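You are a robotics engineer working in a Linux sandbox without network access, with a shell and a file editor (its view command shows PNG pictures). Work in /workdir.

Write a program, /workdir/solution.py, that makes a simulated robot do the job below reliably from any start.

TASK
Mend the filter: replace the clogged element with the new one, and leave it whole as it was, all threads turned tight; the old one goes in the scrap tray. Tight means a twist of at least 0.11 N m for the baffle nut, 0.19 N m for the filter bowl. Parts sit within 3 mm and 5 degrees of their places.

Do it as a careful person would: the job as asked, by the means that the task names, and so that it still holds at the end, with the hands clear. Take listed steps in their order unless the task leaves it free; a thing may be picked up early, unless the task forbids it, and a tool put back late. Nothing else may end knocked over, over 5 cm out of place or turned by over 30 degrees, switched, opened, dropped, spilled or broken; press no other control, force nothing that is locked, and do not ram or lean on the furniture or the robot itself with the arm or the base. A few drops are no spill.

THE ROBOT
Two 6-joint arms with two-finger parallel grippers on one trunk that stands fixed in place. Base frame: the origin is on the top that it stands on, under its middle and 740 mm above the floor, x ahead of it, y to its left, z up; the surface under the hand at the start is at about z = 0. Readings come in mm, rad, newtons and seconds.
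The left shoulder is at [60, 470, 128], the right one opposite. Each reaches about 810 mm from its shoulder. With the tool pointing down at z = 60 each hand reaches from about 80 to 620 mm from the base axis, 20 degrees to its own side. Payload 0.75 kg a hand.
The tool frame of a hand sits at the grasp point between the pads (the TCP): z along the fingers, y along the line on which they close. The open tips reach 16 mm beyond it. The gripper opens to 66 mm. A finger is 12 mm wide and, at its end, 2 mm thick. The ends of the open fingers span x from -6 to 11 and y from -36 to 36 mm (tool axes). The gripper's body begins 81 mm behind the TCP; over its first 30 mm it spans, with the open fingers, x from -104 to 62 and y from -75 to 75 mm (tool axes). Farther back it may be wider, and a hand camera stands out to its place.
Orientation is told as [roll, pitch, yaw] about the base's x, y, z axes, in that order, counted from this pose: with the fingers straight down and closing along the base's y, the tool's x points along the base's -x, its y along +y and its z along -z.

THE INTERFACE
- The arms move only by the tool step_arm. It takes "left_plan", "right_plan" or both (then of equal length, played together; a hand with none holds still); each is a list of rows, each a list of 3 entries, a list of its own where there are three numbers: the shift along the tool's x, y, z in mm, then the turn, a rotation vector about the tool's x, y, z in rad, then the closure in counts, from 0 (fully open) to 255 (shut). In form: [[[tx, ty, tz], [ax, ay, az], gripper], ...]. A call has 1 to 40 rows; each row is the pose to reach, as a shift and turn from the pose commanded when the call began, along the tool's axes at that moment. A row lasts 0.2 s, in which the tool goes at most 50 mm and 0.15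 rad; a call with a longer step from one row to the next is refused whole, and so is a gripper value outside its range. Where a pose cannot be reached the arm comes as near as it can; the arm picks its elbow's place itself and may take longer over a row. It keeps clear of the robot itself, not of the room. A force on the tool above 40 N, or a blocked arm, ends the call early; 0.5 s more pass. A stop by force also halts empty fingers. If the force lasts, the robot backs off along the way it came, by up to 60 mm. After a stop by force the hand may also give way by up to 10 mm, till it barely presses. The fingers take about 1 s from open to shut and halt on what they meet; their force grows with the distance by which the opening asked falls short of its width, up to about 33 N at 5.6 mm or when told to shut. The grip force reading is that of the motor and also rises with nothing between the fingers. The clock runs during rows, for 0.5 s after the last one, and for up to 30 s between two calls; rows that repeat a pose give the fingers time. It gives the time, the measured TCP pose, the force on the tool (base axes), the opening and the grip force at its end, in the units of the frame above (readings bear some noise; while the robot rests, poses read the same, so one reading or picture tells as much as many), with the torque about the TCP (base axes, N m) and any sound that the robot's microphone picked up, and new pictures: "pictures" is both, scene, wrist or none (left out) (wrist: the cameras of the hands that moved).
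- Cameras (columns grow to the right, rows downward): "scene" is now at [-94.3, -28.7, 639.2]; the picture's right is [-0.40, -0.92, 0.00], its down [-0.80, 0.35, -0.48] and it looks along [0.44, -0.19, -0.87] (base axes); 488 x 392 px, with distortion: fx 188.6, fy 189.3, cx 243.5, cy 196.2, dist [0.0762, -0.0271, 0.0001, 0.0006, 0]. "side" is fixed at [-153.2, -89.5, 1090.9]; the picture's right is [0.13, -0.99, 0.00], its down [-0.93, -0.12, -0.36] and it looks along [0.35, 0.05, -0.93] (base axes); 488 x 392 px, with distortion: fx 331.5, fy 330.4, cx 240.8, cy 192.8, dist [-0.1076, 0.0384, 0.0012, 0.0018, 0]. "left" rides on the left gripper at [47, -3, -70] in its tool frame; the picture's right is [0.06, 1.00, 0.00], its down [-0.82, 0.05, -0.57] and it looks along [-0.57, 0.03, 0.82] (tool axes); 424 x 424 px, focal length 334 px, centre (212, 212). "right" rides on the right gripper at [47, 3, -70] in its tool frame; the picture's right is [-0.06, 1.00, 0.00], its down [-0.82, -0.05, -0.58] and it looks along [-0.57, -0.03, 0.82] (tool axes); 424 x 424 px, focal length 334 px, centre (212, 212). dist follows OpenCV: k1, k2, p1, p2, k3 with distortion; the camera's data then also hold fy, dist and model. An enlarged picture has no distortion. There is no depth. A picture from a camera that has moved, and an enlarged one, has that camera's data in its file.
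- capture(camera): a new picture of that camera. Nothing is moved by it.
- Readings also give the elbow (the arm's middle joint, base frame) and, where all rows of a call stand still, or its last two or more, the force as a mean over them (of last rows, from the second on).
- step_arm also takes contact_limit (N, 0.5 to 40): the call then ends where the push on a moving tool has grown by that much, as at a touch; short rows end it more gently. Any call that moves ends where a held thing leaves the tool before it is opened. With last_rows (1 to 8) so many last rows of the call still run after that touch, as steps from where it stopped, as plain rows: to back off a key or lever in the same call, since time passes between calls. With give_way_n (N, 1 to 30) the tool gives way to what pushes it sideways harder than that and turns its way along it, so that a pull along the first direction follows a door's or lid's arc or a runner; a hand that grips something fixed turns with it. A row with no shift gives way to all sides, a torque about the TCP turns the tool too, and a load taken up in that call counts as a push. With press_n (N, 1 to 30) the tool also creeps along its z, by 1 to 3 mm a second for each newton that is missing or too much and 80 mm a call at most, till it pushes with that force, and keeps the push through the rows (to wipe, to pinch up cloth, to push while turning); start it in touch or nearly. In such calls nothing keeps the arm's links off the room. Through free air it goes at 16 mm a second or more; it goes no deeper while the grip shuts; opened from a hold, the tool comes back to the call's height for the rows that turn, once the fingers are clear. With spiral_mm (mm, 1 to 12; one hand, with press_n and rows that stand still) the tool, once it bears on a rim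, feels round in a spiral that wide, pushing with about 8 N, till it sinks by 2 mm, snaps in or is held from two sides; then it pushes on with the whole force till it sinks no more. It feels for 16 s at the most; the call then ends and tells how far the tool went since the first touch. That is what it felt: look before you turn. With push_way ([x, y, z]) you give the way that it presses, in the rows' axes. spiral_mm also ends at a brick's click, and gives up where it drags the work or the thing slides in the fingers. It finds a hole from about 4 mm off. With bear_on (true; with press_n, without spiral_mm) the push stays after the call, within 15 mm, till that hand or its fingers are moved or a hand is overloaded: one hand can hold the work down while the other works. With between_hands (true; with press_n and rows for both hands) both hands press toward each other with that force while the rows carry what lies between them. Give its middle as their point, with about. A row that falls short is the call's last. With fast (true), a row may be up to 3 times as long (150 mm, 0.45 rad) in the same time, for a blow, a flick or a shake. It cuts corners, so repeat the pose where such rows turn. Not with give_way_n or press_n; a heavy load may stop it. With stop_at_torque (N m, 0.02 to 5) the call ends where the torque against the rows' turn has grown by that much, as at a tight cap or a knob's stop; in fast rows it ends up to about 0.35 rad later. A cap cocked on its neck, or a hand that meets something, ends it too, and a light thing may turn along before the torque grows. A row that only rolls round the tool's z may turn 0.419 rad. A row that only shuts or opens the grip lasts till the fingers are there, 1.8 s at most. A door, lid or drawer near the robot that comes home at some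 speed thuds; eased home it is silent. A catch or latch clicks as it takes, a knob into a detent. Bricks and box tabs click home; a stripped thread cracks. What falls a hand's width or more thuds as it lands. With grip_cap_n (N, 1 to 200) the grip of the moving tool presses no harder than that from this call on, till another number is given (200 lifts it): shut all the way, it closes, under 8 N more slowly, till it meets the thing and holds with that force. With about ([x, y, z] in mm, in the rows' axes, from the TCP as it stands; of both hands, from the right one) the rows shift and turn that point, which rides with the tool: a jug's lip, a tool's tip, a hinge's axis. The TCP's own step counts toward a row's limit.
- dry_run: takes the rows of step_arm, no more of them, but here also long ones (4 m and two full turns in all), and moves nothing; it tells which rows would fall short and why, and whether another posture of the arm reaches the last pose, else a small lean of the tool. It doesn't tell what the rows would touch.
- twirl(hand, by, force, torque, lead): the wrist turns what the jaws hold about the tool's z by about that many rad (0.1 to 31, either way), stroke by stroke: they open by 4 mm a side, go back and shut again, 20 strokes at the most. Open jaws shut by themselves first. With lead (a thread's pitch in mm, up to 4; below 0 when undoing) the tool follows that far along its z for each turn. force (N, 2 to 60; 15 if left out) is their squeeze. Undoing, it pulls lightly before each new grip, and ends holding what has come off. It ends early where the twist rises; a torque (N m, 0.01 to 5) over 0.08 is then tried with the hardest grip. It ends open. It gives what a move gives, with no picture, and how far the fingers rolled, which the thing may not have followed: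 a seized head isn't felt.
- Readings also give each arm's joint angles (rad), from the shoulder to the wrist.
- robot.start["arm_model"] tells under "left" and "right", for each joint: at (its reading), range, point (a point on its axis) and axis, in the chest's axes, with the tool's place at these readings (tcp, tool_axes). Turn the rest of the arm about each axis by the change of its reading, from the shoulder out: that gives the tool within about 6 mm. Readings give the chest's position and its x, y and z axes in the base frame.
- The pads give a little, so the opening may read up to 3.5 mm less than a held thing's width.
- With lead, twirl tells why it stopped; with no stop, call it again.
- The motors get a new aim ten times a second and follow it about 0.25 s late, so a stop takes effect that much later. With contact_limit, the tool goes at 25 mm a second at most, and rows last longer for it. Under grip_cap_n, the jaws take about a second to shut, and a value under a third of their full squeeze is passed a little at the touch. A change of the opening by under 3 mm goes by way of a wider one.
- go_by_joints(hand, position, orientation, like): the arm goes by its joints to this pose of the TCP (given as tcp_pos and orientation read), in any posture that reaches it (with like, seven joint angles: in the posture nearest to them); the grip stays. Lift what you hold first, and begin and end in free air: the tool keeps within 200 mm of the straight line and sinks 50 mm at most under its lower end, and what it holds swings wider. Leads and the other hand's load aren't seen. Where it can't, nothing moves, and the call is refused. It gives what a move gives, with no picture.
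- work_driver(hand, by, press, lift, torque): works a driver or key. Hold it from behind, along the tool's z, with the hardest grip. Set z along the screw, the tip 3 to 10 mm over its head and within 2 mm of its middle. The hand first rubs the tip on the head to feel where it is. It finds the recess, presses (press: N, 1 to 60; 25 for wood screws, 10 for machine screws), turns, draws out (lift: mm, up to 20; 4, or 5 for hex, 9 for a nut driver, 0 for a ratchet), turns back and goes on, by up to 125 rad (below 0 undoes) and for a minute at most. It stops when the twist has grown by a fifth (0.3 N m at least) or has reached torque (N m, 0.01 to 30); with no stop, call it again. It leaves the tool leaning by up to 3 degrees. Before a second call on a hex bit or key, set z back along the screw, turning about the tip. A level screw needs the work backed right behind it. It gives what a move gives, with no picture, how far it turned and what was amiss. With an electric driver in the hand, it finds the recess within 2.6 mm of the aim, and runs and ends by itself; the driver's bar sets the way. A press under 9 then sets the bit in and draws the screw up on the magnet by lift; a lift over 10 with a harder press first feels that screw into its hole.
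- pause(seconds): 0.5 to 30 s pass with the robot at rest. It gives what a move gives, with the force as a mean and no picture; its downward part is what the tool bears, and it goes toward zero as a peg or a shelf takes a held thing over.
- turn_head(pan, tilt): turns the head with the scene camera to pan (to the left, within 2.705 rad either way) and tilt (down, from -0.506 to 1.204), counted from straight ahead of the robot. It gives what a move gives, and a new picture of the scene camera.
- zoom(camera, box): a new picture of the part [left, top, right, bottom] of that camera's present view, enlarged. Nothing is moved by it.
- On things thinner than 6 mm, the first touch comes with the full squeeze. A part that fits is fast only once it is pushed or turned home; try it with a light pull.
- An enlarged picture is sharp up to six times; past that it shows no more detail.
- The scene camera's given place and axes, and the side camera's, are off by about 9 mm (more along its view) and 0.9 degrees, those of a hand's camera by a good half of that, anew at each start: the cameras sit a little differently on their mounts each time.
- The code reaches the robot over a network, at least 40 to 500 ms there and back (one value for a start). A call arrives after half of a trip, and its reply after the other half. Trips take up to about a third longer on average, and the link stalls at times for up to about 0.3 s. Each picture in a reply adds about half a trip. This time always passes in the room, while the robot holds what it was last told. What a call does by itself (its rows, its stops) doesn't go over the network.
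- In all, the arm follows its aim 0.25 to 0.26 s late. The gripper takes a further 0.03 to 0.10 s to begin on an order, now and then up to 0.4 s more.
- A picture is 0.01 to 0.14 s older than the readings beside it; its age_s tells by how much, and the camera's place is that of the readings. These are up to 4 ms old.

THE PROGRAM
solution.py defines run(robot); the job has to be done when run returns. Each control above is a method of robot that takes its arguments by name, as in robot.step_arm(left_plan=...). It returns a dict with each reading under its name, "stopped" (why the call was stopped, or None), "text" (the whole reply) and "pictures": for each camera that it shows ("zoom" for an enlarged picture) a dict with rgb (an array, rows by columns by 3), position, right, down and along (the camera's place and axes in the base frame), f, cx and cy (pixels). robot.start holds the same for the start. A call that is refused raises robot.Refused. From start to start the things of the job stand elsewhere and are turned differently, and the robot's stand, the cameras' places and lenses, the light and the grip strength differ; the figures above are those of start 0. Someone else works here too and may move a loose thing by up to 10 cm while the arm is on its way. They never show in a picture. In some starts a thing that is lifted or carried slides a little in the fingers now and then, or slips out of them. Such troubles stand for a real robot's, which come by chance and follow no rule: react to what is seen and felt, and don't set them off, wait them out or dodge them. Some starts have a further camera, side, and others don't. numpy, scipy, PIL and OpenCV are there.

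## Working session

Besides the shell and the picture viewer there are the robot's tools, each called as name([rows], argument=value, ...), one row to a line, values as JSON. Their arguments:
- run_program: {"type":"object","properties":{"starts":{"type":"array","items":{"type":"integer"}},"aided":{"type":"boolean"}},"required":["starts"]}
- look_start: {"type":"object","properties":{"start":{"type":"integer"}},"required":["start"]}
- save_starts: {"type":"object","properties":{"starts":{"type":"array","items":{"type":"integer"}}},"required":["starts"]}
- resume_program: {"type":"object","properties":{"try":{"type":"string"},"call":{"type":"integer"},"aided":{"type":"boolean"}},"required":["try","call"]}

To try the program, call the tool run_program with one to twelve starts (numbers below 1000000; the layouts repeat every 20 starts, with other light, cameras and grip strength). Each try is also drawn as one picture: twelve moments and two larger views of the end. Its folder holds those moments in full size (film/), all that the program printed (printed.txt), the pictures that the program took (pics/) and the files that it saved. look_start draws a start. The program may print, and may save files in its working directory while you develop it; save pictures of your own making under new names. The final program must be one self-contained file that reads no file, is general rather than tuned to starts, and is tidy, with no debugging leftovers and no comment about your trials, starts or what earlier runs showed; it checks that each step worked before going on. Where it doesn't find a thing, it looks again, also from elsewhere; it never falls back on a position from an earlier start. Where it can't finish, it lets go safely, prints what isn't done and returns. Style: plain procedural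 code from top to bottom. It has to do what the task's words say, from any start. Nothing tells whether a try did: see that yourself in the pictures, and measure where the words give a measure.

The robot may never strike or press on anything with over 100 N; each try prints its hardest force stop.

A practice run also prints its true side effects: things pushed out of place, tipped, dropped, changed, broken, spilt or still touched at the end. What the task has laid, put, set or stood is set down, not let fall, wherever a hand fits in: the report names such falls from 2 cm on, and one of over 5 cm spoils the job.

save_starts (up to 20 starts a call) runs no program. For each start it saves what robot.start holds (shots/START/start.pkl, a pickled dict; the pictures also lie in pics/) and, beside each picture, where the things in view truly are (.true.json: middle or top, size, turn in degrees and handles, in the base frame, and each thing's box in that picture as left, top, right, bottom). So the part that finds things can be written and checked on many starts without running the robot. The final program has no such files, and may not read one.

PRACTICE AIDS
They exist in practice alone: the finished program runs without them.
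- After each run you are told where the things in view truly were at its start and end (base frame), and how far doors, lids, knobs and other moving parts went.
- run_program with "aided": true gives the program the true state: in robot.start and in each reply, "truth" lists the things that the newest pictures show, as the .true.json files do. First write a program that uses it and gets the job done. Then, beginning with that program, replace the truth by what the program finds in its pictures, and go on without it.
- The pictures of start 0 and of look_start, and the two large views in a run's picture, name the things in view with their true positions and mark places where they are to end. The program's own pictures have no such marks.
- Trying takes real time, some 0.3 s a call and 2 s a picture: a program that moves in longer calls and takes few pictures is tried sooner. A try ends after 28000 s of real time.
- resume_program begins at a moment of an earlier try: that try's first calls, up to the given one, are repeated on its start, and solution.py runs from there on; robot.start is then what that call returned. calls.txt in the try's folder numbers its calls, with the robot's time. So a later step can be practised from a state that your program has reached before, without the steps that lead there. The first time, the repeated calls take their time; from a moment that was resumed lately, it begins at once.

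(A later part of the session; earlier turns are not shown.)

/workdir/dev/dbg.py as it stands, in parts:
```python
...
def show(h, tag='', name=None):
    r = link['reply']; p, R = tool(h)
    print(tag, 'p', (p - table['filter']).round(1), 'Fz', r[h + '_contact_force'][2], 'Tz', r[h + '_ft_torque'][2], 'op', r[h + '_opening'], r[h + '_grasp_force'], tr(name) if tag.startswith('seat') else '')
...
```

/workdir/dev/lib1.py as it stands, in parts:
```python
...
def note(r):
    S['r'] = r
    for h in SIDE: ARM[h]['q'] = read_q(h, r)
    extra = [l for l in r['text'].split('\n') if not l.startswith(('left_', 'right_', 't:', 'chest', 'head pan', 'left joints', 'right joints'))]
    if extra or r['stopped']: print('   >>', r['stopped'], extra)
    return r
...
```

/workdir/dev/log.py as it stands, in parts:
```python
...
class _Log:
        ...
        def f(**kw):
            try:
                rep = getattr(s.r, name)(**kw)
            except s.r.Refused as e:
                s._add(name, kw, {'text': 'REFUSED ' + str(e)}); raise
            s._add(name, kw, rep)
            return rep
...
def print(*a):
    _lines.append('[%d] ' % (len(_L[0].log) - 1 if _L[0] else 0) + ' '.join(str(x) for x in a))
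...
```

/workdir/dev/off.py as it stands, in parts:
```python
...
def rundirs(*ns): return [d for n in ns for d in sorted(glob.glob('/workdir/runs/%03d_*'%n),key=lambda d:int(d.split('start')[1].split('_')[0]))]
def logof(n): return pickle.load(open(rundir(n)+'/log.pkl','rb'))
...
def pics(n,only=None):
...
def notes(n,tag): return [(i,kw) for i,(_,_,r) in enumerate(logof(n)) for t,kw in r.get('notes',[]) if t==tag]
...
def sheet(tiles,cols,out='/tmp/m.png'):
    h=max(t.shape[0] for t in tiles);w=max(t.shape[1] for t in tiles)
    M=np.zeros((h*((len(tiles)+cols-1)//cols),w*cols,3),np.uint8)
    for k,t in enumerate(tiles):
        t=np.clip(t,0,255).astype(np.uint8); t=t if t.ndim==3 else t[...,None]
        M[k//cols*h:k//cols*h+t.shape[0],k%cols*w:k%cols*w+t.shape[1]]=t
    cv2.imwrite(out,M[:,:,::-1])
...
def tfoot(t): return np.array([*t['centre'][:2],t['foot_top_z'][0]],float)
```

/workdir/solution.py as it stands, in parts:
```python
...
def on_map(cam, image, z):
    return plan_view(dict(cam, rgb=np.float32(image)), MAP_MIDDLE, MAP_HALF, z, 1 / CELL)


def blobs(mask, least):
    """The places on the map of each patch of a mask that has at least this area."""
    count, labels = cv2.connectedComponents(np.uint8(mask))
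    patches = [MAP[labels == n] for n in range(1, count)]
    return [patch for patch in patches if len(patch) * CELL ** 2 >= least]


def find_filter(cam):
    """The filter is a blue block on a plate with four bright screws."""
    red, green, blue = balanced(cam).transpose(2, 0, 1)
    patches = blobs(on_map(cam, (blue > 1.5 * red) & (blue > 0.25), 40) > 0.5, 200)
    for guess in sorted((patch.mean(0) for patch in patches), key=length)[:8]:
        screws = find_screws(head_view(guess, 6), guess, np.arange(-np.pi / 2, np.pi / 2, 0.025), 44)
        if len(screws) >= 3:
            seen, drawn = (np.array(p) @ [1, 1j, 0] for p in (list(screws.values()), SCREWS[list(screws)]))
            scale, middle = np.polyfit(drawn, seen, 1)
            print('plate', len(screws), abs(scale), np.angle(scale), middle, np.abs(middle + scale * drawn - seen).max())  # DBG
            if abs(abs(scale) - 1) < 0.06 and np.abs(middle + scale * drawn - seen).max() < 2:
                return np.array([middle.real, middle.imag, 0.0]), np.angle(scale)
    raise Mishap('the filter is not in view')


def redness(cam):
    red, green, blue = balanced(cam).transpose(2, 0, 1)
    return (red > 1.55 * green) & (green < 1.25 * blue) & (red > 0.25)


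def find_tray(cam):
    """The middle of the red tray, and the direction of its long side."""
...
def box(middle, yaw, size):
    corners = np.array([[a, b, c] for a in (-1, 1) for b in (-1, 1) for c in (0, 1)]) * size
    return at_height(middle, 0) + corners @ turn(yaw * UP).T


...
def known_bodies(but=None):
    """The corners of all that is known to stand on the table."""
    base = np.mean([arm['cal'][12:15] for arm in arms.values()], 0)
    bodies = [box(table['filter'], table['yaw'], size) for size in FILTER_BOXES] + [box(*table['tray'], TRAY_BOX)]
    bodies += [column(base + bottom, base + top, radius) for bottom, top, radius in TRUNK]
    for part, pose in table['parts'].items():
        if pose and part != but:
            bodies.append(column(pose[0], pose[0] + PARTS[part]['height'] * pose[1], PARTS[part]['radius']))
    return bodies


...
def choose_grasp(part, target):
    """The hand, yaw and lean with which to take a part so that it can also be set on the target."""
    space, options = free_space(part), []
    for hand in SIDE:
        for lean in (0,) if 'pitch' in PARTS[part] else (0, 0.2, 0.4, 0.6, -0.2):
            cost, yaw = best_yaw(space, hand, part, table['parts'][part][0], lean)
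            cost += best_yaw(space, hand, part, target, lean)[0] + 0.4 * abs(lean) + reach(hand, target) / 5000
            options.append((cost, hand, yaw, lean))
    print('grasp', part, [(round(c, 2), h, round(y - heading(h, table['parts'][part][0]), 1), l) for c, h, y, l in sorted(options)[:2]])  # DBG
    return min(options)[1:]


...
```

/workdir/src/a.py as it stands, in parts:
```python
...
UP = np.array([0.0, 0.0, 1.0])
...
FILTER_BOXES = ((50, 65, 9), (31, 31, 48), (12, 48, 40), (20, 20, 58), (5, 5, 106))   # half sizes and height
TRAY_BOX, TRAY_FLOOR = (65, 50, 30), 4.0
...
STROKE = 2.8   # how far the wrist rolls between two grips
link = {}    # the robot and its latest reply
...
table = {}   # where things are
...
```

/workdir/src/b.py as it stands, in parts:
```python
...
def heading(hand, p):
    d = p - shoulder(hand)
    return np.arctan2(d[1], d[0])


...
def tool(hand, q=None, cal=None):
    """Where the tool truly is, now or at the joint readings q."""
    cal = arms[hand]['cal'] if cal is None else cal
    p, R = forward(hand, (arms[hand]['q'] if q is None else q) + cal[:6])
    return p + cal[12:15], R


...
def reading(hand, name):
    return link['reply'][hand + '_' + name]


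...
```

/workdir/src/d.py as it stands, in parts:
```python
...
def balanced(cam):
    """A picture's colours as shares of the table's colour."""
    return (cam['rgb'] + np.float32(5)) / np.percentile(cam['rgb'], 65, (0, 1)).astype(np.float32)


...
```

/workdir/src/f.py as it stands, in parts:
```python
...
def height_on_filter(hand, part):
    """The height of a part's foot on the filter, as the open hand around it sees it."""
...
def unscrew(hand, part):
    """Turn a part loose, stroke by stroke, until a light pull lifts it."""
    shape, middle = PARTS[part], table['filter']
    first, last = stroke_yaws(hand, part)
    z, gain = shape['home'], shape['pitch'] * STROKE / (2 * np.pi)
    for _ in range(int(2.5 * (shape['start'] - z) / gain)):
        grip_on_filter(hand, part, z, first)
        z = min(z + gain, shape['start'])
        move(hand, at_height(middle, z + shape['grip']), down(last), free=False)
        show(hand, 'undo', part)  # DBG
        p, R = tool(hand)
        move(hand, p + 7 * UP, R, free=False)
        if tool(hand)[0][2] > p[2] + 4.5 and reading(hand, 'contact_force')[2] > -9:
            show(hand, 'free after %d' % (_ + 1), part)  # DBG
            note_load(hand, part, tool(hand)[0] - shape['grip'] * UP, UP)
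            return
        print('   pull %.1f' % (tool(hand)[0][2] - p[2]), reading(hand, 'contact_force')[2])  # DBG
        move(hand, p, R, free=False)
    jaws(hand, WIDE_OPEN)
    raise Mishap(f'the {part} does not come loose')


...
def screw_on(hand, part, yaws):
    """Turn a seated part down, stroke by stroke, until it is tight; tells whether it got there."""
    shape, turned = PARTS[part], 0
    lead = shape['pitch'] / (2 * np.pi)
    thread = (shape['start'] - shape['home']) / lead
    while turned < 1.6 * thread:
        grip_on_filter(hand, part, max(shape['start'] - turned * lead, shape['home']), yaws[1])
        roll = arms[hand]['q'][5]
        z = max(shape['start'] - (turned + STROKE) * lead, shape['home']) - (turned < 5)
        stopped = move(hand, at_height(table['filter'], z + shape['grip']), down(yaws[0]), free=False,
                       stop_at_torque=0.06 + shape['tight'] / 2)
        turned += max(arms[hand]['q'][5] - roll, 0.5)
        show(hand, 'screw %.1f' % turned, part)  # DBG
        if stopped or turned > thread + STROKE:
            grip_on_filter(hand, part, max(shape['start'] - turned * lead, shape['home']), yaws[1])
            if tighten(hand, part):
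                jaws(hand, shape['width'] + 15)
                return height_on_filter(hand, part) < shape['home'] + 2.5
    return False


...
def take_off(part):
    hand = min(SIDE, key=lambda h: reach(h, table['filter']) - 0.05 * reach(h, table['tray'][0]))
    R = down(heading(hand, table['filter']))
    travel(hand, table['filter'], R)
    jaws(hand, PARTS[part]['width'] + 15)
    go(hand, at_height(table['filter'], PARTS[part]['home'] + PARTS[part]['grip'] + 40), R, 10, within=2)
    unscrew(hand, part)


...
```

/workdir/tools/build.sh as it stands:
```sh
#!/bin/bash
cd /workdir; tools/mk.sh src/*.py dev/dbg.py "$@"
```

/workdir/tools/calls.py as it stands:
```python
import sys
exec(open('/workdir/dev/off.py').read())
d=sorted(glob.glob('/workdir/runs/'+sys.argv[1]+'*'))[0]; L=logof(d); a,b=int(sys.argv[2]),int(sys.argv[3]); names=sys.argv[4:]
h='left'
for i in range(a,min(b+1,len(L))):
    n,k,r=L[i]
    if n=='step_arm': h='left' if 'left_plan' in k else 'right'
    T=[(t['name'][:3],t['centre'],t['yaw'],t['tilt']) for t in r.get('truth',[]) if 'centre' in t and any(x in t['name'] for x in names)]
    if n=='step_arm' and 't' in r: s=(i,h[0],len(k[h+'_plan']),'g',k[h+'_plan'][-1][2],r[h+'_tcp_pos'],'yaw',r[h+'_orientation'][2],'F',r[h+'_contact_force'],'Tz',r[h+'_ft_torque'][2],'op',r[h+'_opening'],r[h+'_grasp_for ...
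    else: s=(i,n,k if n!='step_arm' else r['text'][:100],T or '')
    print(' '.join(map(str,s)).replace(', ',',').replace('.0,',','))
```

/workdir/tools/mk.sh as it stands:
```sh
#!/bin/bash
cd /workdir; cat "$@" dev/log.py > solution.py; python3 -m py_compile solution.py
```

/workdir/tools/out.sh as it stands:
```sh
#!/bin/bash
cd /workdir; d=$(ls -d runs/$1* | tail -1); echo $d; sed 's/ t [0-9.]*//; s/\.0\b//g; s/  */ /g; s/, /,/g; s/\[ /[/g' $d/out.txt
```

View /tmp/m.png

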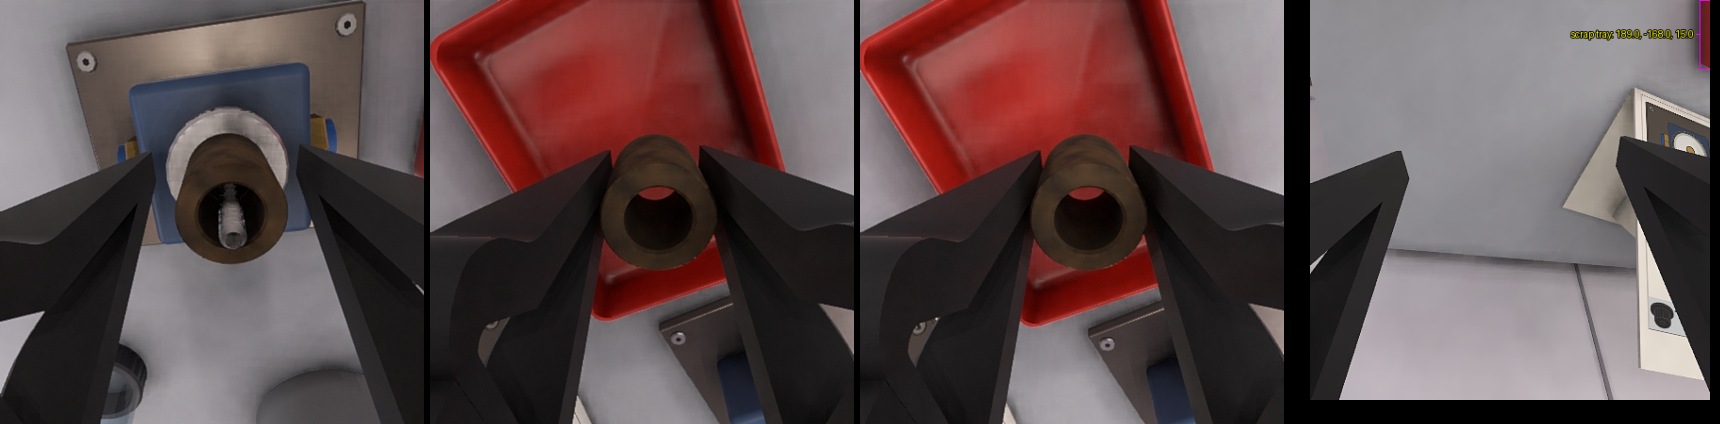

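```bash
cd /workdir && python - <<'E'
exec(open('/workdir/dev/off.py').read())
L=logof((14,4))
print(np.array([r[0]+r[1] for r in L[204][1]['left_plan']])[::2])
for i in (198,202,203,204,205,206): print(i,L[i][2]['t'],L[i][2]['left_joint angles'] if 'left_joint angles' in L[i][2] else [k for k in L[i][2]])
print(L[204][2]['text'][-400:])
print(L[0][2]['arm_model']['left'])
E
```

```text
[[-0.05 -0.37 -0.01  0.   -0.   -0.13]
 [-0.05 -0.37 -0.01  0.   -0.   -0.37]
 [-0.05 -0.37 -0.01  0.   -0.   -0.61]
 [-0.05 -0.37 -0.01  0.   -0.   -0.86]
 [-0.83 -0.79  2.01  0.01 -0.   -1.1 ]
 [-0.83 -0.79  2.01  0.01 -0.   -1.34]
 [-0.83 -0.79  2.01  0.01  0.   -1.59]
 [-1.12 -0.27  2.01  0.01 -0.   -1.83]
 [-1.12 -0.27  2.01  0.01 -0.   -2.07]
 [-1.19 -0.31  2.5   0.01  0.   -2.32]
 [-1.19 -0.31  2.5   0.01  0.   -2.56]
 [-1.19 -0.31  2.5   0.01  0.   -2.8 ]]
198 435.4 [1.347, 0.461, 0.0, 1.274, -0.005, 1.433, 0.159]
202 443.8 [1.347, 0.463, 0.0, 1.272, -0.009, 1.431, -2.637]
203 445.0 [1.347, 0.461, 0.0, 1.272, -0.009, 1.431, -2.642]
204 448.3 [1.316, 0.461, 0.0, 1.274, -0.026, 1.438, -1.237]
205 450.3 [1.314, 0.438, 0.0, 1.129, -0.024, 1.607, -1.246]
206 453.1 [1.342, 0.442, 0.0, 1.119, 0.002, 1.609, -0.047]

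right_joint angles: [0.134, -0.49, 0.0, 1.742, 0.054, 1.878, -0.026]
right_elbow: [-28.8, -484.0, 420.2]
left joints allow a turn about the tool's z of: [1.745, -4.189]
chest position: [0.2, 0.0, 127.9]
chest axes: [[1.0, 0.0, 0.0], [0.0, 1.0, 0.0], [0.0, 0.0, 1.0]]
head pan, tilt: [0.002, 1.1]
stopped in row 14 (left hand): the held thing left the tool; the commanded pose is now the measured one
{'at': [1.04929, 0.25604, 0.0, 1.00793, -0.00052, 1.89438, 1.04458], 'range': [[-3.05433, 3.05433], [-1.81514, 1.22173], [0.0, 0.0], [0.03491, 3.10669], [-3.05433, 3.05433], [-1.8326, 2.19911], [-3.05433, 3.05433]], 'point': [[60.0, 470.0, -48.0], [60.0, 470.0, 0.0], [60.0, 470.0, 0.0], [126.5, 354.2, 275.2], [221.5, 188.9, 335.6], [269.0, 106.2, 365.8], [268.2, 107.7, 261.1]], 'axis': [[0.0, 0.0, -1.0], [0.8671, 0.4982, 0.0], [0.0, 0.0, 0.0], [0.8671, 0.4982, 0.0], [-0.4749, 0.8266, -0.3021], [0.867, 0.4983, 0.0004], [0.0079, -0.0146, 0.9999]], 'slides': [False, False, False, False, False, False, False], 'tcp': [267.5, 109.1, 166.1], 'tool_axes': [[-1.0, 0.0038, 0.0072], [0.004, 0.9999, 0.0146], [-0.0071, 0.0146, -0.9999]]}
```

```bash
cd /workdir && python - <<'E'
s=open('src/e.py').read()
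s=s.replace('''    red, green, blue = balanced(cam).transpose(2, 0, 1)
    return (red > 1.55 * green) & (green < 1.25 * blue) & (red > 0.25)''','''    red, green, blue = np.float32(cam['rgb']).transpose(2, 0, 1)
    return (red > 1.55 * green + 5) & (green < 1.4 * blue) & (red > 35)''')
s=s.replace('''    bodies = [box(table['filter'], table['yaw'], size) for size in FILTER_BOXES] + [box(*table['tray'], TRAY_BOX)]
''','''    bodies = [box(table['filter'], table['yaw'], size) for size in FILTER_BOXES]
    tray = box(*table['tray'], TRAY_BOX)
    bodies += [tray[::2] + TRAY_FLOOR * UP, tray[:4], tray[4:], tray[[0, 1, 4, 5]], tray[[2, 3, 6, 7]]]
''')
s=s.replace("[(round(c, 2), h, round(y - heading(h, table['parts'][part][0]), 1), l) for","['%.2f %s %.1f %.1f' % (c, h, y - heading(h, table['parts'][part][0]), l) for")
open('src/e.py','w').write(s)
s=open('src/f.py').read()
s=s.replace("p[2] + 4.5 and","p[2] + 2.8 and")
s=s.replace('''    z, gain = shape['home'], shape['pitch'] * STROKE / (2 * np.pi)
    for _ in range(int(2.5 * (shape['start'] - z) / gain)):''','''    z = np.clip(height_on_filter(hand, part), shape['home'], shape['start'])
    gain = shape['pitch'] * STROKE / (2 * np.pi)
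    for _ in range(int(2.5 * (shape['start'] - shape['home']) / gain)):''')
s=s.replace("PARTS[part]['grip'] + 40), R, 10, within=2)","PARTS[part]['grip'] + 12), R, 10, within=2)")
s=s.replace("        show(hand, 'undo', part)  # DBG\n","").replace("        print('   pull %.1f' % (tool(hand)[0][2] - p[2]), reading(hand, 'contact_force')[2])  # DBG\n","        link['robot'].note('pull', part=part, dz=tool(hand)[0][2] - p[2], f=reading(hand, 'contact_force')[2])  # DBG\n")
s=s.replace("'free after %d' % (_ + 1)","'free after %d by %.1f' % (_ + 1, tool(hand)[0][2] - p[2])")
s=s.replace("        show(hand, 'screw %.1f' % turned, part)  # DBG","        if stopped: show(hand, 'screw %.1f' % turned, part)  # DBG")
open('src/f.py','w').write(s)
E
cat > /tmp/e.py <<'E'
exec(open('/workdir/dev/off.py').read())
for d in rundirs(12,13):
    Z=[p for i,c,p,r in pics(d,lambda i,c:c=='zoom' and i<8)]; T=Z[0]['T']
    m,y=find_tray(Z[0]); print(d[-2:],(m-tfoot(T['scrap tray']))[:2].round() if 'scrap tray' in T else m,max(map(len,blobs(on_map(Z[0], redness(Z[0]), 20) > 0.5, 6000)))*16,end='; ')
E
python /tmp/e.py; tools/build.sh
```

```text
t0 [11.  0.] 12992; t1 [-0.  2.] 12160; t2 [ 5. -1.] 11584; t3 [ 7. 13.] 12144; t4 [12.  7.] 13424; t5 [-3. 15.] 13168; t6 [183.75 -98.4    0.  ] 12448; t7 [-14.  12.] 13712; t8 [-7. 16.] 12096; t9 [23. -4.] 12592; 10 [5. 4.] 12448; 11 [  9. -18.] 11648; 12 [-13.  -3.] 10784; 13 [  7. -13.] 12768; 14 [11.  5.] 10864; 15 [ 6. -1.] 12352; 16 [-17.  -2.] 11136; 17 [5. 1.] 13360; 18 [ 126.78 -108.52    0.  ] 13600; 19 [8. 9.] 12448; 
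```

run_program(starts=[0,1,2,3,4,5], aided=true)

```text
start 0: the program ran to its end; ended at 1220 s after 672 calls; force stops 0; side effects: none; picture: runs/015_start0/film.png
truly, at the start (base frame, mm): new element middle [55.0, -61.0, 18.0], turned -86.0 degrees; baffle nut middle [164.0, 0.0, 102.0], turned -90.0 degrees; filter bowl middle [164.0, 0.0, 97.0], turned -90.0 degrees; clogged element middle [164.0, 0.0, 76.0], turned -90.0 degrees; scrap tray top [156.0, -215.0, 4.0], turned -65.0 degrees; leaflet holder middle [479.0, 540.0, 107.0], turned -90.0 degrees; scrap tray middle [156.0, -215.0, 15.0], turned -65.0 degrees
truly, at the end (base frame, mm): new element middle [164.0, 0.0, 76.0], turned -116.0 degrees; baffle nut middle [164.0, 0.0, 102.0], turned -38.0 degrees; filter bowl middle [138.0, 191.0, 27.0], turned 30.0 degrees; clogged element middle [157.0, -218.0, 22.0], turned -98.0 degrees; scrap tray top [157.0, -215.0, 4.0], turned -65.0 degrees; leaflet holder middle [479.0, 540.0, 107.0], turned -90.0 degrees; scrap tray middle [157.0, -215.0, 15.0], turned -65.0 degrees
[670] Stopped: the filter bowl is not in view. Not done: screw the bowl on.

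start 1: the program ran to its end; ended at 867 s after 447 calls; force stops 0; side effects: none; picture: runs/015_start1/film.png
truly, at the start (base frame, mm): new element middle [120.0, 47.0, 18.0], turned -176.0 degrees; baffle nut middle [214.0, 0.0, 102.0], turned -90.0 degrees; filter bowl middle [214.0, 0.0, 97.0], turned -90.0 degrees; clogged element middle [214.0, 0.0, 76.0], turned -90.0 degrees; scrap tray top [202.0, -191.0, 4.0], turned -102.0 degrees; leaflet middle [454.0, 4.0, 133.0], turned -92.0 degrees; scrap tray middle [202.0, -191.0, 15.0], turned -102.0 degrees
truly, at the end (base frame, mm): new element middle [214.0, 0.0, 76.0], turned -166.0 degrees; baffle nut middle [214.0, 0.0, 105.0], turned -160.0 degrees; filter bowl middle [216.0, 174.0, 49.0], turned -56.0 degrees; clogged element middle [203.0, -195.0, 22.0], turned -100.0 degrees; scrap tray top [202.0, -191.0, 4.0], turned -102.0 degrees; leaflet holder middle [529.0, 540.0, 107.0], turned -90.0 degrees; scrap tray middle [202.0, -191.0, 15.0], turned -102.0 degrees
[445] Stopped: the baffle nut is not where it was. Not done: screw the nut on, screw the bowl on.

start 2: the program ran to its end; ended at 1154 s after 507 calls; force stops 0; side effects: none; picture: runs/015_start2/film.png
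truly, at the start (base frame, mm): new element middle [282.0, 200.0, 18.0], turned 68.0 degrees; baffle nut middle [314.0, 0.0, 102.0], turned -90.0 degrees; filter bowl middle [314.0, 0.0, 97.0], turned -90.0 degrees; clogged element middle [314.0, 0.0, 76.0], turned -90.0 degrees; scrap tray top [199.0, -111.0, 4.0], turned -84.0 degrees; scrap tray middle [199.0, -111.0, 15.0], turned -84.0 degrees; leaflet middle [502.0, 47.0, 133.0], turned -96.0 degrees
truly, at the end (base frame, mm): new element middle [314.0, 0.0, 76.0], turned 44.0 degrees; baffle nut middle [314.0, 0.0, 102.0], turned -36.0 degrees; filter bowl middle [314.0, 0.0, 97.0], turned -129.0 degrees; clogged element middle [194.0, -115.0, 22.0], turned -83.0 degrees; scrap tray top [199.0, -111.0, 4.0], turned -84.0 degrees; scrap tray middle [199.0, -111.0, 15.0], turned -84.0 degrees
[507] The filter is mended.

start 3: the program ran to its end; ended at 631 s after 355 calls; force stops 0; side effects: none; picture: runs/015_start3/film.png
truly, at the start (base frame, mm): new element middle [258.0, -80.0, 18.0], turned 20.0 degrees; baffle nut middle [264.0, 0.0, 102.0], turned -90.0 degrees; filter bowl middle [264.0, 0.0, 97.0], turned -90.0 degrees; clogged element middle [264.0, 0.0, 76.0], turned -90.0 degrees; scrap tray top [157.0, -151.0, 4.0], turned -101.0 degrees; leaflet middle [492.0, 115.0, 133.0], turned -92.0 degrees; scrap tray middle [157.0, -151.0, 15.0], turned -101.0 degrees
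truly, at the end (base frame, mm): new element middle [258.0, -80.0, 18.0], turned 20.0 degrees; baffle nut middle [125.0, 119.0, 9.0], turned -46.0 degrees; filter bowl middle [264.0, 173.0, 49.0], turned -54.0 degrees; clogged element middle [156.0, -154.0, 22.0], turned -84.0 degrees; scrap tray top [157.0, -151.0, 4.0], turned -101.0 degrees; leaflet holder middle [579.0, 540.0, 107.0], turned -90.0 degrees; scrap tray middle [157.0, -151.0, 15.0], turned -101.0 degrees; leaflet middle [492.0, 115.0, 133.0], turned -92.0 degrees
[352] Stopped: the new element is not where it was. Not done: fit the new element, screw the nut on, screw the bowl on.

start 4: the program ran to its end; ended at 981 s after 501 calls; force stops 0; side effects: none; picture: runs/015_start4/film.png
truly, at the start (base frame, mm): new element middle [243.0, 206.0, 18.0], turned 44.0 degrees; baffle nut middle [164.0, 0.0, 102.0], turned -90.0 degrees; filter bowl middle [164.0, 0.0, 97.0], turned -90.0 degrees; clogged element middle [164.0, 0.0, 76.0], turned -90.0 degrees; scrap tray top [189.0, -168.0, 4.0], turned -62.0 degrees; leaflet middle [435.0, -88.0, 133.0], turned -103.0 degrees; scrap tray middle [189.0, -168.0, 15.0], turned -62.0 degrees
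truly, at the end (base frame, mm): new element middle [164.0, 0.0, 76.0], turned -9.0 degrees; baffle nut middle [164.0, 0.0, 102.0], turned -23.0 degrees; filter bowl middle [164.0, 0.0, 97.0], turned -73.0 degrees; clogged element middle [194.0, -168.0, 22.0], turned -101.0 degrees; scrap tray top [189.0, -168.0, 4.0], turned -62.0 degrees; leaflet holder middle [479.0, 540.0, 107.0], turned -90.0 degrees; scrap tray middle [189.0, -168.0, 15.0], turned -62.0 degrees
[501] The filter is mended.

start 5: the program ran to its end; ended at 1022 s after 471 calls; force stops 0; side effects: none; picture: runs/015_start5/film.png
truly, at the start (base frame, mm): new element middle [103.0, 216.0, 18.0], turned 40.0 degrees; baffle nut middle [214.0, 50.0, 102.0], turned -90.0 degrees; filter bowl middle [214.0, 50.0, 97.0], turned -90.0 degrees; clogged element middle [214.0, 50.0, 76.0], turned -90.0 degrees; scrap tray top [175.0, -211.0, 4.0], turned -117.0 degrees; leaflet middle [391.0, 152.0, 133.0], turned -91.0 degrees; scrap tray middle [175.0, -211.0, 15.0], turned -117.0 degrees
truly, at the end (base frame, mm): new element middle [214.0, 50.0, 76.0], turned 51.0 degrees; baffle nut middle [214.0, 50.0, 102.0], turned -85.0 degrees; filter bowl middle [214.0, 50.0, 97.0], turned -114.0 degrees; clogged element middle [176.0, -211.0, 22.0], turned -97.0 degrees; scrap tray top [175.0, -211.0, 4.0], turned -117.0 degrees; leaflet middle [391.0, 152.0, 133.0], turned -91.0 degrees; leaflet holder middle [529.0, 590.0, 107.0], turned -90.0 degrees; scrap tray middle [175.0, -211.0, 15.0], turned -117.0 degrees
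[471] The filter is mended.
```

```bash
cd /workdir; cp solution.py dev/v015.py; tools/out.sh 015_start5 | tail -n +7 | cut -c1-170; tools/out.sh 015_start0 | sed -n '/== install/,$p' | grep -v 'scan.*\[\]$' | cut -c1-170
```

```text
[38] cal left [3,3,5,4,5,3,3] 0.8 75 1 [2.6 -1.9 3.6 -20.9 -19.2 -31.4 0.5 1.3 6.4 -2.6 2.5 -8.9 -7.4 13.8 0.6 -15.1]
[38] == map_table () 72.7
[41] == take_off ('filter bowl',) 78.4
[45] height filter bowl 0.41 [-0.2 0.59 48.39] err [-0.2 0.6 -0.1] tilt 0
[88] free after 7 by 7 p [-0.4 -0.8 115.1] Fz -3.4 Tz 0.01 op 50 29.1 
[88] == lay_aside ('filter bowl',) 203.8
[92] load 0.48 [-0.36 0. 53.5 ] tilt -0.2 err [0.5 1.6 -0.3] tilt 1
[97] down p [-216.9 112.1 53.7] Fz 10.1 Tz -0.03 op 50 28.8 
[100] == take_off ('baffle nut',) 224.6
[104] height baffle nut 0.72 [-0.78 -0.12 95.08] err [-0.8 -0.1 1.6] tilt 0
[196] free after 14 by 3.3 p [-0.8 1.4 125.1] Fz -3.3 Tz 0 op 23.4 28.4 
[196] == lay_aside ('baffle nut',) 465
[200] load 0.64 [-0.58 -0. 21.78] tilt -1.9 err [0.2 1.3 -1.1] tilt 1
[206] down p [-126.3 52.7 21.1] Fz 7.5 Tz -0.02 op 23.4 29.7 
[209] == scrap ('clogged element',) 485.3
[209] grasp clogged element ['0.07 right -0 0','0.14 right -0 0.2']
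[214] see clogged element 0.72 [208.17 61.09 58. ] err [0.1 -0.7 0. ] tilt 0
[219] go: off right [1.62 0.94 3.02] 2
[220] see clogged element 0.66 [207.79 60.64 58. ] err [-0.2 -1.1 0. ] tilt 0
[224] see clogged element 0.70 [208.18 61.32 58. ] err [0.2 -0.4 0. ] tilt 0
[229] tray 0.6774193548387096 0.6612903225806451 ([175,-211],-117,0,0) [171.6 -196.8 4. ]
[231] load 0.70 [-0.88 -0. 26.44] tilt -0.2 err [-1.8 1.1 -0.4] tilt 0
[236] down p [-38.5 -261.3 30. ] Fz 10.4 Tz 0 op 26.2 28.9 
[239] == install ('new element',) 532.6
[243] scan new element [90. -220. 0.] []
[244] scan new element [90. 0. 0.] []
[245] scan new element [90. 220. 0.] [('0.76',array([97.01,224.68,0. ]))]
[246] scan new element [330. -220. 0.] []
[247] scan new element [330. 0. 0.] []
[248] scan new element [330. 220. 0.] []
[248] grasp new element ['0.09 left -0 0','0.17 left -0 0.2']
[251] see new element 0.78 [97.45 229.52 0. ] err [0.4 1.8 0. ] tilt 0
[255] see new element 0.63 [97.31 229.84 0. ] err [0.3 2.1 0. ] tilt 0
[257] see new element 0.54 [97.05 229.96 0. ] err [0. 2.2 0. ] tilt 0
[261] load 0.66 [0.14 -0. 25.46] tilt 0.4 err [-0.2 0.9 -0.4] tilt 0
[266] load 0.67 [0.39 0. 25.4 ] tilt 0.1 err [-0.1 0.7 -0.6] tilt 0
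[267] centre 0 [0.14 0.34]
[278] load 0.58 [-0.19 -0. 25.53] tilt 1.4 err [-0.5 1.1 -0.6] tilt 0
[278] seat 0 foot [-0.55 1.02 57.35] p [-0.4 0.7 82.9] Fz 8.5 Tz 0 op 27 29.2 ([214,50],51,0,58)
[281] height new element 0.54 [-0.28 0.53 57.36] err [-0.3 0.5 -0.6] tilt 0
[282] == install ('baffle nut',) 590.2
[282] grasp baffle nut ['0.09 left -0 0','1.47 right -0 0']
[285] see baffle nut 0.74 [82.49 113.16 0. ] err [0.5 0.4 -0.5] tilt 0
[287] see baffle nut 0.67 [82.31 113.79 0. ] err [0.3 1. -0.5] tilt 0
[289] see baffle nut 0.69 [82.13 113.86 0. ] err [0.1 1.1 -0.5] tilt 0
[293] load 0.62 [-0.66 0. 21.51] tilt -1.1 err [0.1 0. -1.3] tilt 0
[296] load 0.62 [-0.61 0. 21.68] tilt -1.5 err [-0.3 -0.1 -1.5] tilt 1
[302] centre 5 [0.21 -0.32]
[312] load 0.67 [-0.32 -0. 21.19] tilt -1.4 err [-0.3 0.1 -0.5] tilt 0
[312] seat 0 foot [-0.34 0.24 99.01] p [-0.5 0.5 120.2] Fz 8.4 Tz -0.02 op 24 28.8 ([214,50],-23,0,100)
[381] screw 38.5 p [-1.2 0.3 115.1] Fz 0.2 Tz -0.11 op 23.4 29.3 
[391] tighten [0.14,0.13,0.17,0.23,0.31]
[393] height baffle nut 0.74 [-0.17 -0.03 93.03] err [-0.2 -0. -0.5] tilt 0
[394] == install ('filter bowl',) 849.4
[394] grasp filter bowl ['0.10 left -0.3 0','22.14 right -0 0']
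[397] see filter bowl 0.47 [-8.85 172.7 0. ] err [0.1 0.9 -0.5] tilt 0
[399] see filter bowl 0.46 [-8.65 173.08 0. ] err [0.3 1.3 -0.5] tilt 0
[402] see filter bowl 0.39 [-8.82 173.31 0. ] err [0.2 1.5 -0.5] tilt 0
[406] load 0.48 [1.03 0. 54.25] tilt -0.2 err [-0.1 0.6 0.1] tilt 1
[414] load 0.46 [1.13 0. 54.49] tilt -0.5 err [-0.6 0.3 -0.2] tilt 1
[416] centre 1 [0.31 -0.24]
[423] load 0.36 [0.18 -0. 54.8 ] tilt -0.1 err [-0.2 0.4 -0.4] tilt 0
[423] seat 0 foot [-0.34 0.66 54.1 ] p [-0.1 0.3 108.9] Fz 8.5 Tz -0.04 op 50.2 29 ([214,50],-55,0,54)
[455] screw 19.6 p [-0.7 0.7 104.1] Fz 0.6 Tz -0.07 op 50 29.1 
[466] tighten [0.26,0.27,0.27,0.31,0.34,0.37,0.38,0.65]
[468] height filter bowl 0.31 [-0.26 0.7 48.5 ] err [-0.3 0.7 0. ] tilt 0
[471] The filter is mended.
[249] == install ('new element',) 501.5
[254] scan new element [90. 0. 0.] [('0.74',array([60.46,-62.52,0. ]))]
[258] grasp new element ['0.39 right 0.3 0.6','0.70 left -1.5 0.4']
[261] see new element 0.73 [62.73 -62.81 0. ] err [2.5 -2.7 0. ] tilt 0
[264] see new element 0.65 [64.83 -65.3 0. ] err [4.6 -5.2 0. ] tilt 0
[267] see new element 0.55 [65.21 -66.32 0. ] err [4.9 -6.2 0. ] tilt 0
[272] load 0.63 [13.01 0. 21.45] tilt -32.6 err [0.7 -0.8 -0.1] tilt 1
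[280] load 0.59 [13.08 0. 21.32] tilt -32.8 err [2.2 -1.1 -0.1] tilt 0
[291] centre 7 [0.23 -0.32]
[299] load 0.54 [13.17 0. 22.76] tilt -35 err [2.7 0.7 -1. ] tilt 1
[299] seat 0 foot [-0.65 1.92 65.01] p [-1. -0.4 91.2] Fz 7.7 Tz -0.03 op 26.2 33 ([161,2],-116,1,66)
[301] load 0.61 [12.98 -0. 21.38] tilt -32.6 err [2.3 -1.3 -0.1] tilt 3
[313] centre 9 [0.5 0.62]
[325] load 0.56 [13. 0. 21.42] tilt -32.6 err [2.5 -1.4 0. ] tilt 1
[325] seat 1 foot [-0.48 2.47 66.04] p [-0.8 1.2 91.1] Fz 8.1 Tz 0.03 op 26.5 32.3 ([161,4],-115,1,66)
[327] load 0.62 [13.03 0. 21.49] tilt -32.8 err [1.7 -1.3 -0.4] tilt 0
[338] centre 9 [-0.27 0.53]
[350] load 0.56 [12.97 -0. 21.41] tilt -32.7 err [2.5 -1.1 0.5] tilt 1
[350] seat 2 foot [0.3 0.04 66.47] p [0.2 -1.7 91.4] Fz 7.8 Tz -0.01 op 26.5 33.3 ([162,1],-116,1,66)
[352] load 0.60 [13.47 0. 22.33] tilt -34.9 err [2.4 -0.9 -1.2] tilt 0
[363] centre 9 [0.4 -1.37]
[381] load 0.59 [13.18 0. 21.18] tilt -32.9 err [2.3 -1.7 0.3] tilt 2
[381] seat 3 foot [2.56 -1.28 58.34] p [1.8 -3.2 83.2] Fz 8.6 Tz -0.01 op 26.5 33.1 ([164,0],-116,2,58)
[384] height new element 0.60 [1.94 -1.94 58.19] err [1.9 -1.9 0.2] tilt 0
[385] == install ('baffle nut',) 645.2
[385] grasp baffle nut ['0.11 left 0.6 0','19.38 right -0 0']
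[390] see baffle nut 0.79 [25.62 164.99 0. ] err [0.3 1.1 -0.5] tilt 0
[392] see baffle nut 0.67 [25.24 164.43 0. ] err [-0. 0.5 -0.5] tilt 0
[397] see baffle nut 0.67 [25.42 164.6 0. ] err [0.2 0.7 -0.5] tilt 0
[401] load 0.65 [-1.41 -0. 27.29] tilt -3.8 err [0.5 -0.5 -1.2] tilt 2
[405] load 0.63 [-1.54 -0. 27.15] tilt -3.2 err [0.6 -0.1 -1.4] tilt 1
[416] centre 9 [-0.33 -0.34]
[423] load 0.69 [-1.41 0. 27.34] tilt -3.8 err [0.1 -0.2 -0.9] tilt 0
[423] seat 0 foot [0.02 0.02 98.59] p [-1.1 2.3 125.8] Fz 7.5 Tz 0.03 op 23.2 32.5 ([164,0],-20,0,100)
[496] screw 37.8 p [0.6 0.5 115.1] Fz -0.4 Tz -0.14 op 23.6 33.2 
[510] tighten [0.14,0.19,0.18,0.21,0.23,0.25,0.28]
[512] height baffle nut 0.73 [0.36 0.11 93.66] err [0.4 0.1 0.2] tilt 0
[513] == install ('filter bowl',) 910.3
[513] grasp filter bowl ['0.10 left -0 0','22.68 right -0 0']
[517] see filter bowl 0.50 [155.72 174.9 0. ] err [0.5 1. -0.5] tilt 0
[520] see filter bowl 0.50 [156.09 174.99 0. ] err [0.8 1.1 -0.5] tilt 0
[524] see filter bowl 0.47 [155.95 174.89 0. ] err [0.7 1. -0.5] tilt 0
[530] load 0.15 [11.44 -0. 48.23] tilt -8.7 err [5.4 -12.8 37.1] tilt 43
[530] load 0.17 [-3.39 0. 70.72] tilt 9.7 err [5.1 -12.2 14.4] tilt 43
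[537] go: off left [0.38 -0.76 3.38] 1.5
[542] go: off left [0.67 -0.56 7.78] 1.5
[543] load 0.12 [-6.6 0. 47.4] tilt 8.9 err [10.2 -22.4 11.6] tilt 86
[543] load 0.16 [7.71 0. 73.03] tilt 0.2 err [7.4 -16.8 -13.6] tilt 86
[548] go: off left [-0.6 0.5 -7.28] 1.5
[555] centre 7 [-0.14 0.13]
[559] load 0.20 [-2.29 -0. 61.48] tilt -3.2 err [14.9 -32.3 -33.4] tilt 66
[559] load 0.23 [-11.8 -0. 52.21] tilt 4.3 err [16.1 -35.3 -24.2] tilt 66
[559] seat 0 foot [-0.04 -0.36 53.32] p [-0.2 -0.9 109.6] Fz 7.6 Tz 0 op 41.4 28.4 ([151,27],-23,66,77)
[567] go: off left [1.12 -0.33 0.7 ] 1.2
[569] Trying again: the fingers missed the filter bowl.
[569] == install ('filter bowl',) 984.7
[569] grasp filter bowl ['0.10 left -0 0','0.10 right -0 0']
[575] see filter bowl 0.28 [169.13 -0.31 53.32] err [25.9 -192.2 74.8] tilt 93
[575] Trying again: the filter bowl is not where it was.
[575] == install ('filter bowl',) 991.4
[599] Trying again: the filter bowl is not in view.
[599] == install ('filter bowl',) 1046.1
[622] Trying again: the filter bowl is not in view.
[622] == install ('filter bowl',) 1100.8
[645] Trying again: the filter bowl is not in view.
[645] == install ('filter bowl',) 1155.1
[670] Stopped: the filter bowl is not in view. Not done: screw the bowl on.
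```

```bash
cd /workdir && python tools/calls.py 015_start0 524 531 bowl; tools/out.sh 015_start1 | sed -n "/== install ('baffle/,\$p" | grep -v 'scan.*\[\]$' | head -32 | cut -c1-150;  tools/out.sh 015_start3 | sed -n "/== install/,\$p" | grep -v 'scan.*\[\]$' | head -16 | cut -c1-150
```

```text
524 capture {'camera': 'left'} [('fil',[150,173,49.0],-63,0)]
525 l 1 g 255 [146.1,160.4,56.5] yaw -1.241 F [0.2,-3,0.0] Tz 0.06 op 49.1 32.8  [('fil',[150,173,49.0],-63,0)]
526 l 14 g 255 [146.6,162.1,187.2] yaw -1.22 F [-0.1,-1.6,-4.2] Tz 0.01 op 48.3 32.5  [('fil',[148,176,148.0],-56,2)]
527 l 8 g 255 [164.3,-15.2,178.1] yaw -1.107 F [0,7.5,-4.0] Tz 0.0 op 48.2 32.6  [('fil',[161,16,142.0],-44,45)]
528 l 2 g 255 [161.9,-14.5,186.3] yaw -1.107 F [2.2,-7,0.8] Tz 0.01 op 48.2 32.7  [('fil',[160,14,148.0],-47,38)]
529 l 2 g 255 [160.6,-13.6,177.8] yaw -1.099 F [-0.2,1,0.3] Tz -0.02 op 48.2 32.3  [('fil',[158,17,141.0],-45,43)]
530 capture {'camera': 'left'} [('fil',[158,17,141.0],-45,43)]
531 l 2 g 255 [158.7,-13.5,178.2] yaw -1.106 F [1.9,-7.9,1.8] Tz 0.0 op 48.2 32.7  [('fil',[156,17,141.0],-46,42)]
[288] == install ('baffle nut',) 573
[288] grasp baffle nut ['0.10 left -0 0','15.15 right -0 0']
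[291] see baffle nut 0.78 [77.38 174.55 0. ] err [-4.1 -3.4 -0.5] tilt 0
[293] see baffle nut 0.70 [76.71 174.93 0. ] err [-4.7 -3. -0.5] tilt 0
[295] see baffle nut 0.70 [76.56 175.05 0. ] err [-4.9 -2.9 -0.5] tilt 0
[299] load 0.60 [0.6 -0. 21.41] tilt -0.9 err [0. -0. -0.9] tilt 0
[304] load 0.62 [0.76 -0. 21.5 ] tilt -1.5 err [-0. 0.3 -0.9] tilt 1
[312] centre 7 [0.15 -0.13]
[330] load 0.68 [0.5 -0. 21.93] tilt -2.6 err [-0.4 -0.1 -0.8] tilt 0
[330] seat 0 foot [-0.5 0.19 98.67] p [-0.5 -0. 120.6] Fz 9.6 Tz -0.11 op 24 27.8 ([214,0],148,0,100)
[384] go: off left [-0.8 0. -1.58] 1.2
[386] Trying again: the fingers missed the baffle nut.
[386] == install ('baffle nut',) 763.2
[386] grasp baffle nut ['0.10 left -0 0','0.10 right -0 0']
[390] see baffle nut 0.62 [213.02 4. 98.67] err [-0.4 1. 2.2] tilt 0
[392] see baffle nut 0.63 [212.8 4.45 98.67] err [-0.6 1.5 2.2] tilt 0
[394] see baffle nut 0.64 [212.61 4.25 98.67] err [-0.8 1.3 2.2] tilt 0
[396] >> ['stopped in row 4 (left hand): the held thing left the tool; the commanded pose is now the measured one']
[396] Trying again: the baffle nut slipped out of the fingers.
[396] == install ('baffle nut',) 775.2
[405] scan baffle nut [330. 0. 0.] [('0.45',array([271.82,1.94,0. ]))]
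[406] grasp baffle nut ['1.27 left -1.8 0','1.27 right 1.8 0']
[409] see baffle nut 0.26 [245.71 22.96 0. ] err [32.3 20. -96.5] tilt 0
[409] Trying again: the baffle nut is not where it was.
[409] == install ('baffle nut',) 796
[417] scan baffle nut [330. 0. 0.] [('0.45',array([272.32,4.29,0. ]))]
[418] grasp baffle nut ['1.23 right 1.8 0','1.27 left -1.8 0']
[421] see baffle nut 0.26 [245.47 -16.04 0. ] err [32. -19. -96.5] tilt 0
[421] Trying again: the baffle nut is not where it was.
[421] == install ('baffle nut',) 817.1
[429] scan baffle nut [330. 0. 0.] [('0.46',array([271.97,5.19,0. ]))]
[430] grasp baffle nut ['1.22 right 1.8 0','1.29 left -1.8 0']
[247] == install ('new element',) 485.6
[254] scan new element [330. -220. 0.] [('0.58',array([266.32,-69.82,0. ]))]
[255] scan new element [330. 0. 0.] [('0.58',array([266.5 ,-69.79,0. ])),('0.69',array([261.81,-67.22,8. ]))]
[256] grasp new element ['0.12 right -0.3 0','0.19 right -0 0.2']
[259] see new element 0.74 [265.59 -68.52 8. ] err [-1.9 -1. 8. ] tilt 0
[262] see new element 0.41 [265.54 -69.76 8. ] err [-2. -2.2 8. ] tilt 0
[265] see new element 0.27 [264.85 -71.95 8. ] err [-2.7 -4.4 8. ] tilt 0
[265] Trying again: the new element is not where it was.
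[265] == install ('new element',) 506
[273] scan new element [330. -220. 0.] [('0.58',array([266.32,-69.82,0. ]))]
[274] scan new element [330. 0. 0.] [('0.58',array([266.5 ,-69.79,0. ])),('0.70',array([261.81,-67.31,8. ]))]
[275] grasp new element ['0.12 right -0.3 0','0.19 right -0 0.2']
[278] see new element 0.74 [265.75 -68.72 8. ] err [-1.8 -1.2 8. ] tilt 0
[280] see new element 0.41 [265.4 -69.82 8. ] err [-2.1 -2.3 8. ] tilt 0
[282] see new element 0.25 [265.71 -68.79 8. ] err [-1.8 -1.2 8. ] tilt 0
[282] Trying again: the new element is not where it was.
```

```bash
cd /workdir
cat > /tmp/f.py <<'E'
exec(open('/workdir/dev/off.py').read())
import matplotlib; matplotlib.use('Agg')
E
python /tmp/f.py 2>&1 | tail -1
cat > /tmp/f.py <<'E'
exec(open('/workdir/dev/off.py').read())
tiles=[]
for d in rundirs(15):
    N=[k for i,k in notes(d,'drive') if k['hand']=='left' and k['free']]
    for j in range(5):
        im=np.full((170,380,3),255,np.uint8)
        for v in range(-30,31,10): cv2.line(im,(0,85-v*3),(380,85-v*3),(200,200,200) if v else (0,0,0))
        for n,k in enumerate(N):
            e=(k['aim'][j]-k['q'][j])*1000; moved=k['q'][j]-k['q0'][j]
            col=(220,0,0) if moved>.001 else (0,0,220) if moved<-.001 else (150,150,150)
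            cv2.circle(im,(int(n*380/len(N)),int(85-3*e)),3 if abs(moved)>.03 else 1,col,-1)
        tiles.append(im)
sheet(tiles,5)
E
python /tmp/f.py; grep -h -E "Trying|load|go: off" runs/015_start4/out.txt runs/015_start2/out.txt | cut -c1-80 | tr -s ' ' | paste - - - 
```

```text
ModuleNotFoundError: No module named 'matplotlib'
[96] load 0.28 [ 0.41 0. 64.24] tilt 2.3 err [-1.4 3. 17. ] tilt 0	[101] go: off left [ 0.67 -2.54 10.26] 3	[207] load 0.72 [-0.29 0. 22.3 ] tilt -1.1 err [-1. -0.2 -0.4] tilt 1
[232] load 0.68 [-0.88 0. 24.33] tilt 0.1 err [-1.7 0.4 -0.9] tilt 0	[258] Trying again: the new element is not where it was.	[280] load 0.68 [-1.7 0. 24.92] tilt 0.4 err [-0.1 0.3 -0.7] tilt 1
[284] load 0.65 [-1.5 0. 24.89] tilt 0.1 err [ 0.3 0.4 -0.5] tilt 1	[295] load 0.60 [-1.62 -0. 24.71] tilt 0.5 err [-0.2 0.5 -0.3] tilt 1	[311] load 0.65 [-0.33 -0. 21.47] tilt -1.1 err [ 0.5 0.4 -1.3] tilt 0
[315] load 0.67 [-0.26 -0. 21.46] tilt -1.2 err [ 0.4 -0.1 -0.4] tilt 1	[331] load 0.69 [-0.37 0. 21.46] tilt -1.2 err [ 0.5 0.1 -0.3] tilt 0	[354] go: off left [-0.97 -0.51 -0.78] 1.2
[424] load 0.49 [ 2.02 0. 60.73] tilt -2.1 err [-0.2 0.3 -0.4] tilt 2	[432] load 0.46 [ 1.96 -0. 60.73] tilt -2.1 err [-0.2 -0.1 -0.1] tilt 1	[452] load 0.38 [ 1.6 -0. 60.57] tilt -1.4 err [ 0.2 0.3 -0.3] tilt 0
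[97] load 0.37 [-14.23 -0. 64.32] tilt 10.7 err [-1.2 -0.2 2.8] tilt 12	[198] go: off left [-1.1 0.11 1.59] 1.2	[218] load 0.64 [-1.8 0. 22.5] tilt -1.4 err [-0.9 -0.8 -1.5] tilt 1
[248] load 0.68 [-1.52 0. 22.38] tilt 0.3 err [-0.2 0.7 -0.7] tilt 0	[277] load 0.66 [-1.44 -0. 27.61] tilt -1.9 err [-0. 0.3 -1. ] tilt 3	[283] load 0.66 [-1.21 0. 27.54] tilt -2.2 err [ 0.1 0.4 -1.7] tilt 0
[311] load 0.60 [-1.29 -0. 27.12] tilt -1.8 err [ 0.3 1.5 -0.7] tilt 1	[326] load 0.63 [ 0.43 -0. 22.76] tilt -1.1 err [ 0.2 0.5 -2.2] tilt 1	[330] load 0.65 [ 0.46 -0. 22.44] tilt -0.8 err [-0.3 0.5 -1.8] tilt 1
[344] load 0.66 [ 0.37 -0. 22.76] tilt -1.0 err [-0.1 0.2 -1.8] tilt 0	[430] load 0.50 [ 1.93 -0. 57.19] tilt -1.6 err [-0.3 0.8 -0.7] tilt 2	[436] load 0.47 [ 1.97 -0. 57.39] tilt -1.6 err [ 0.2 0.8 -1.2] tilt 0
[457] load 0.37 [ 1. -0. 56.25] tilt 0.1 err [-0.5 1. 0.2] tilt 0		
```

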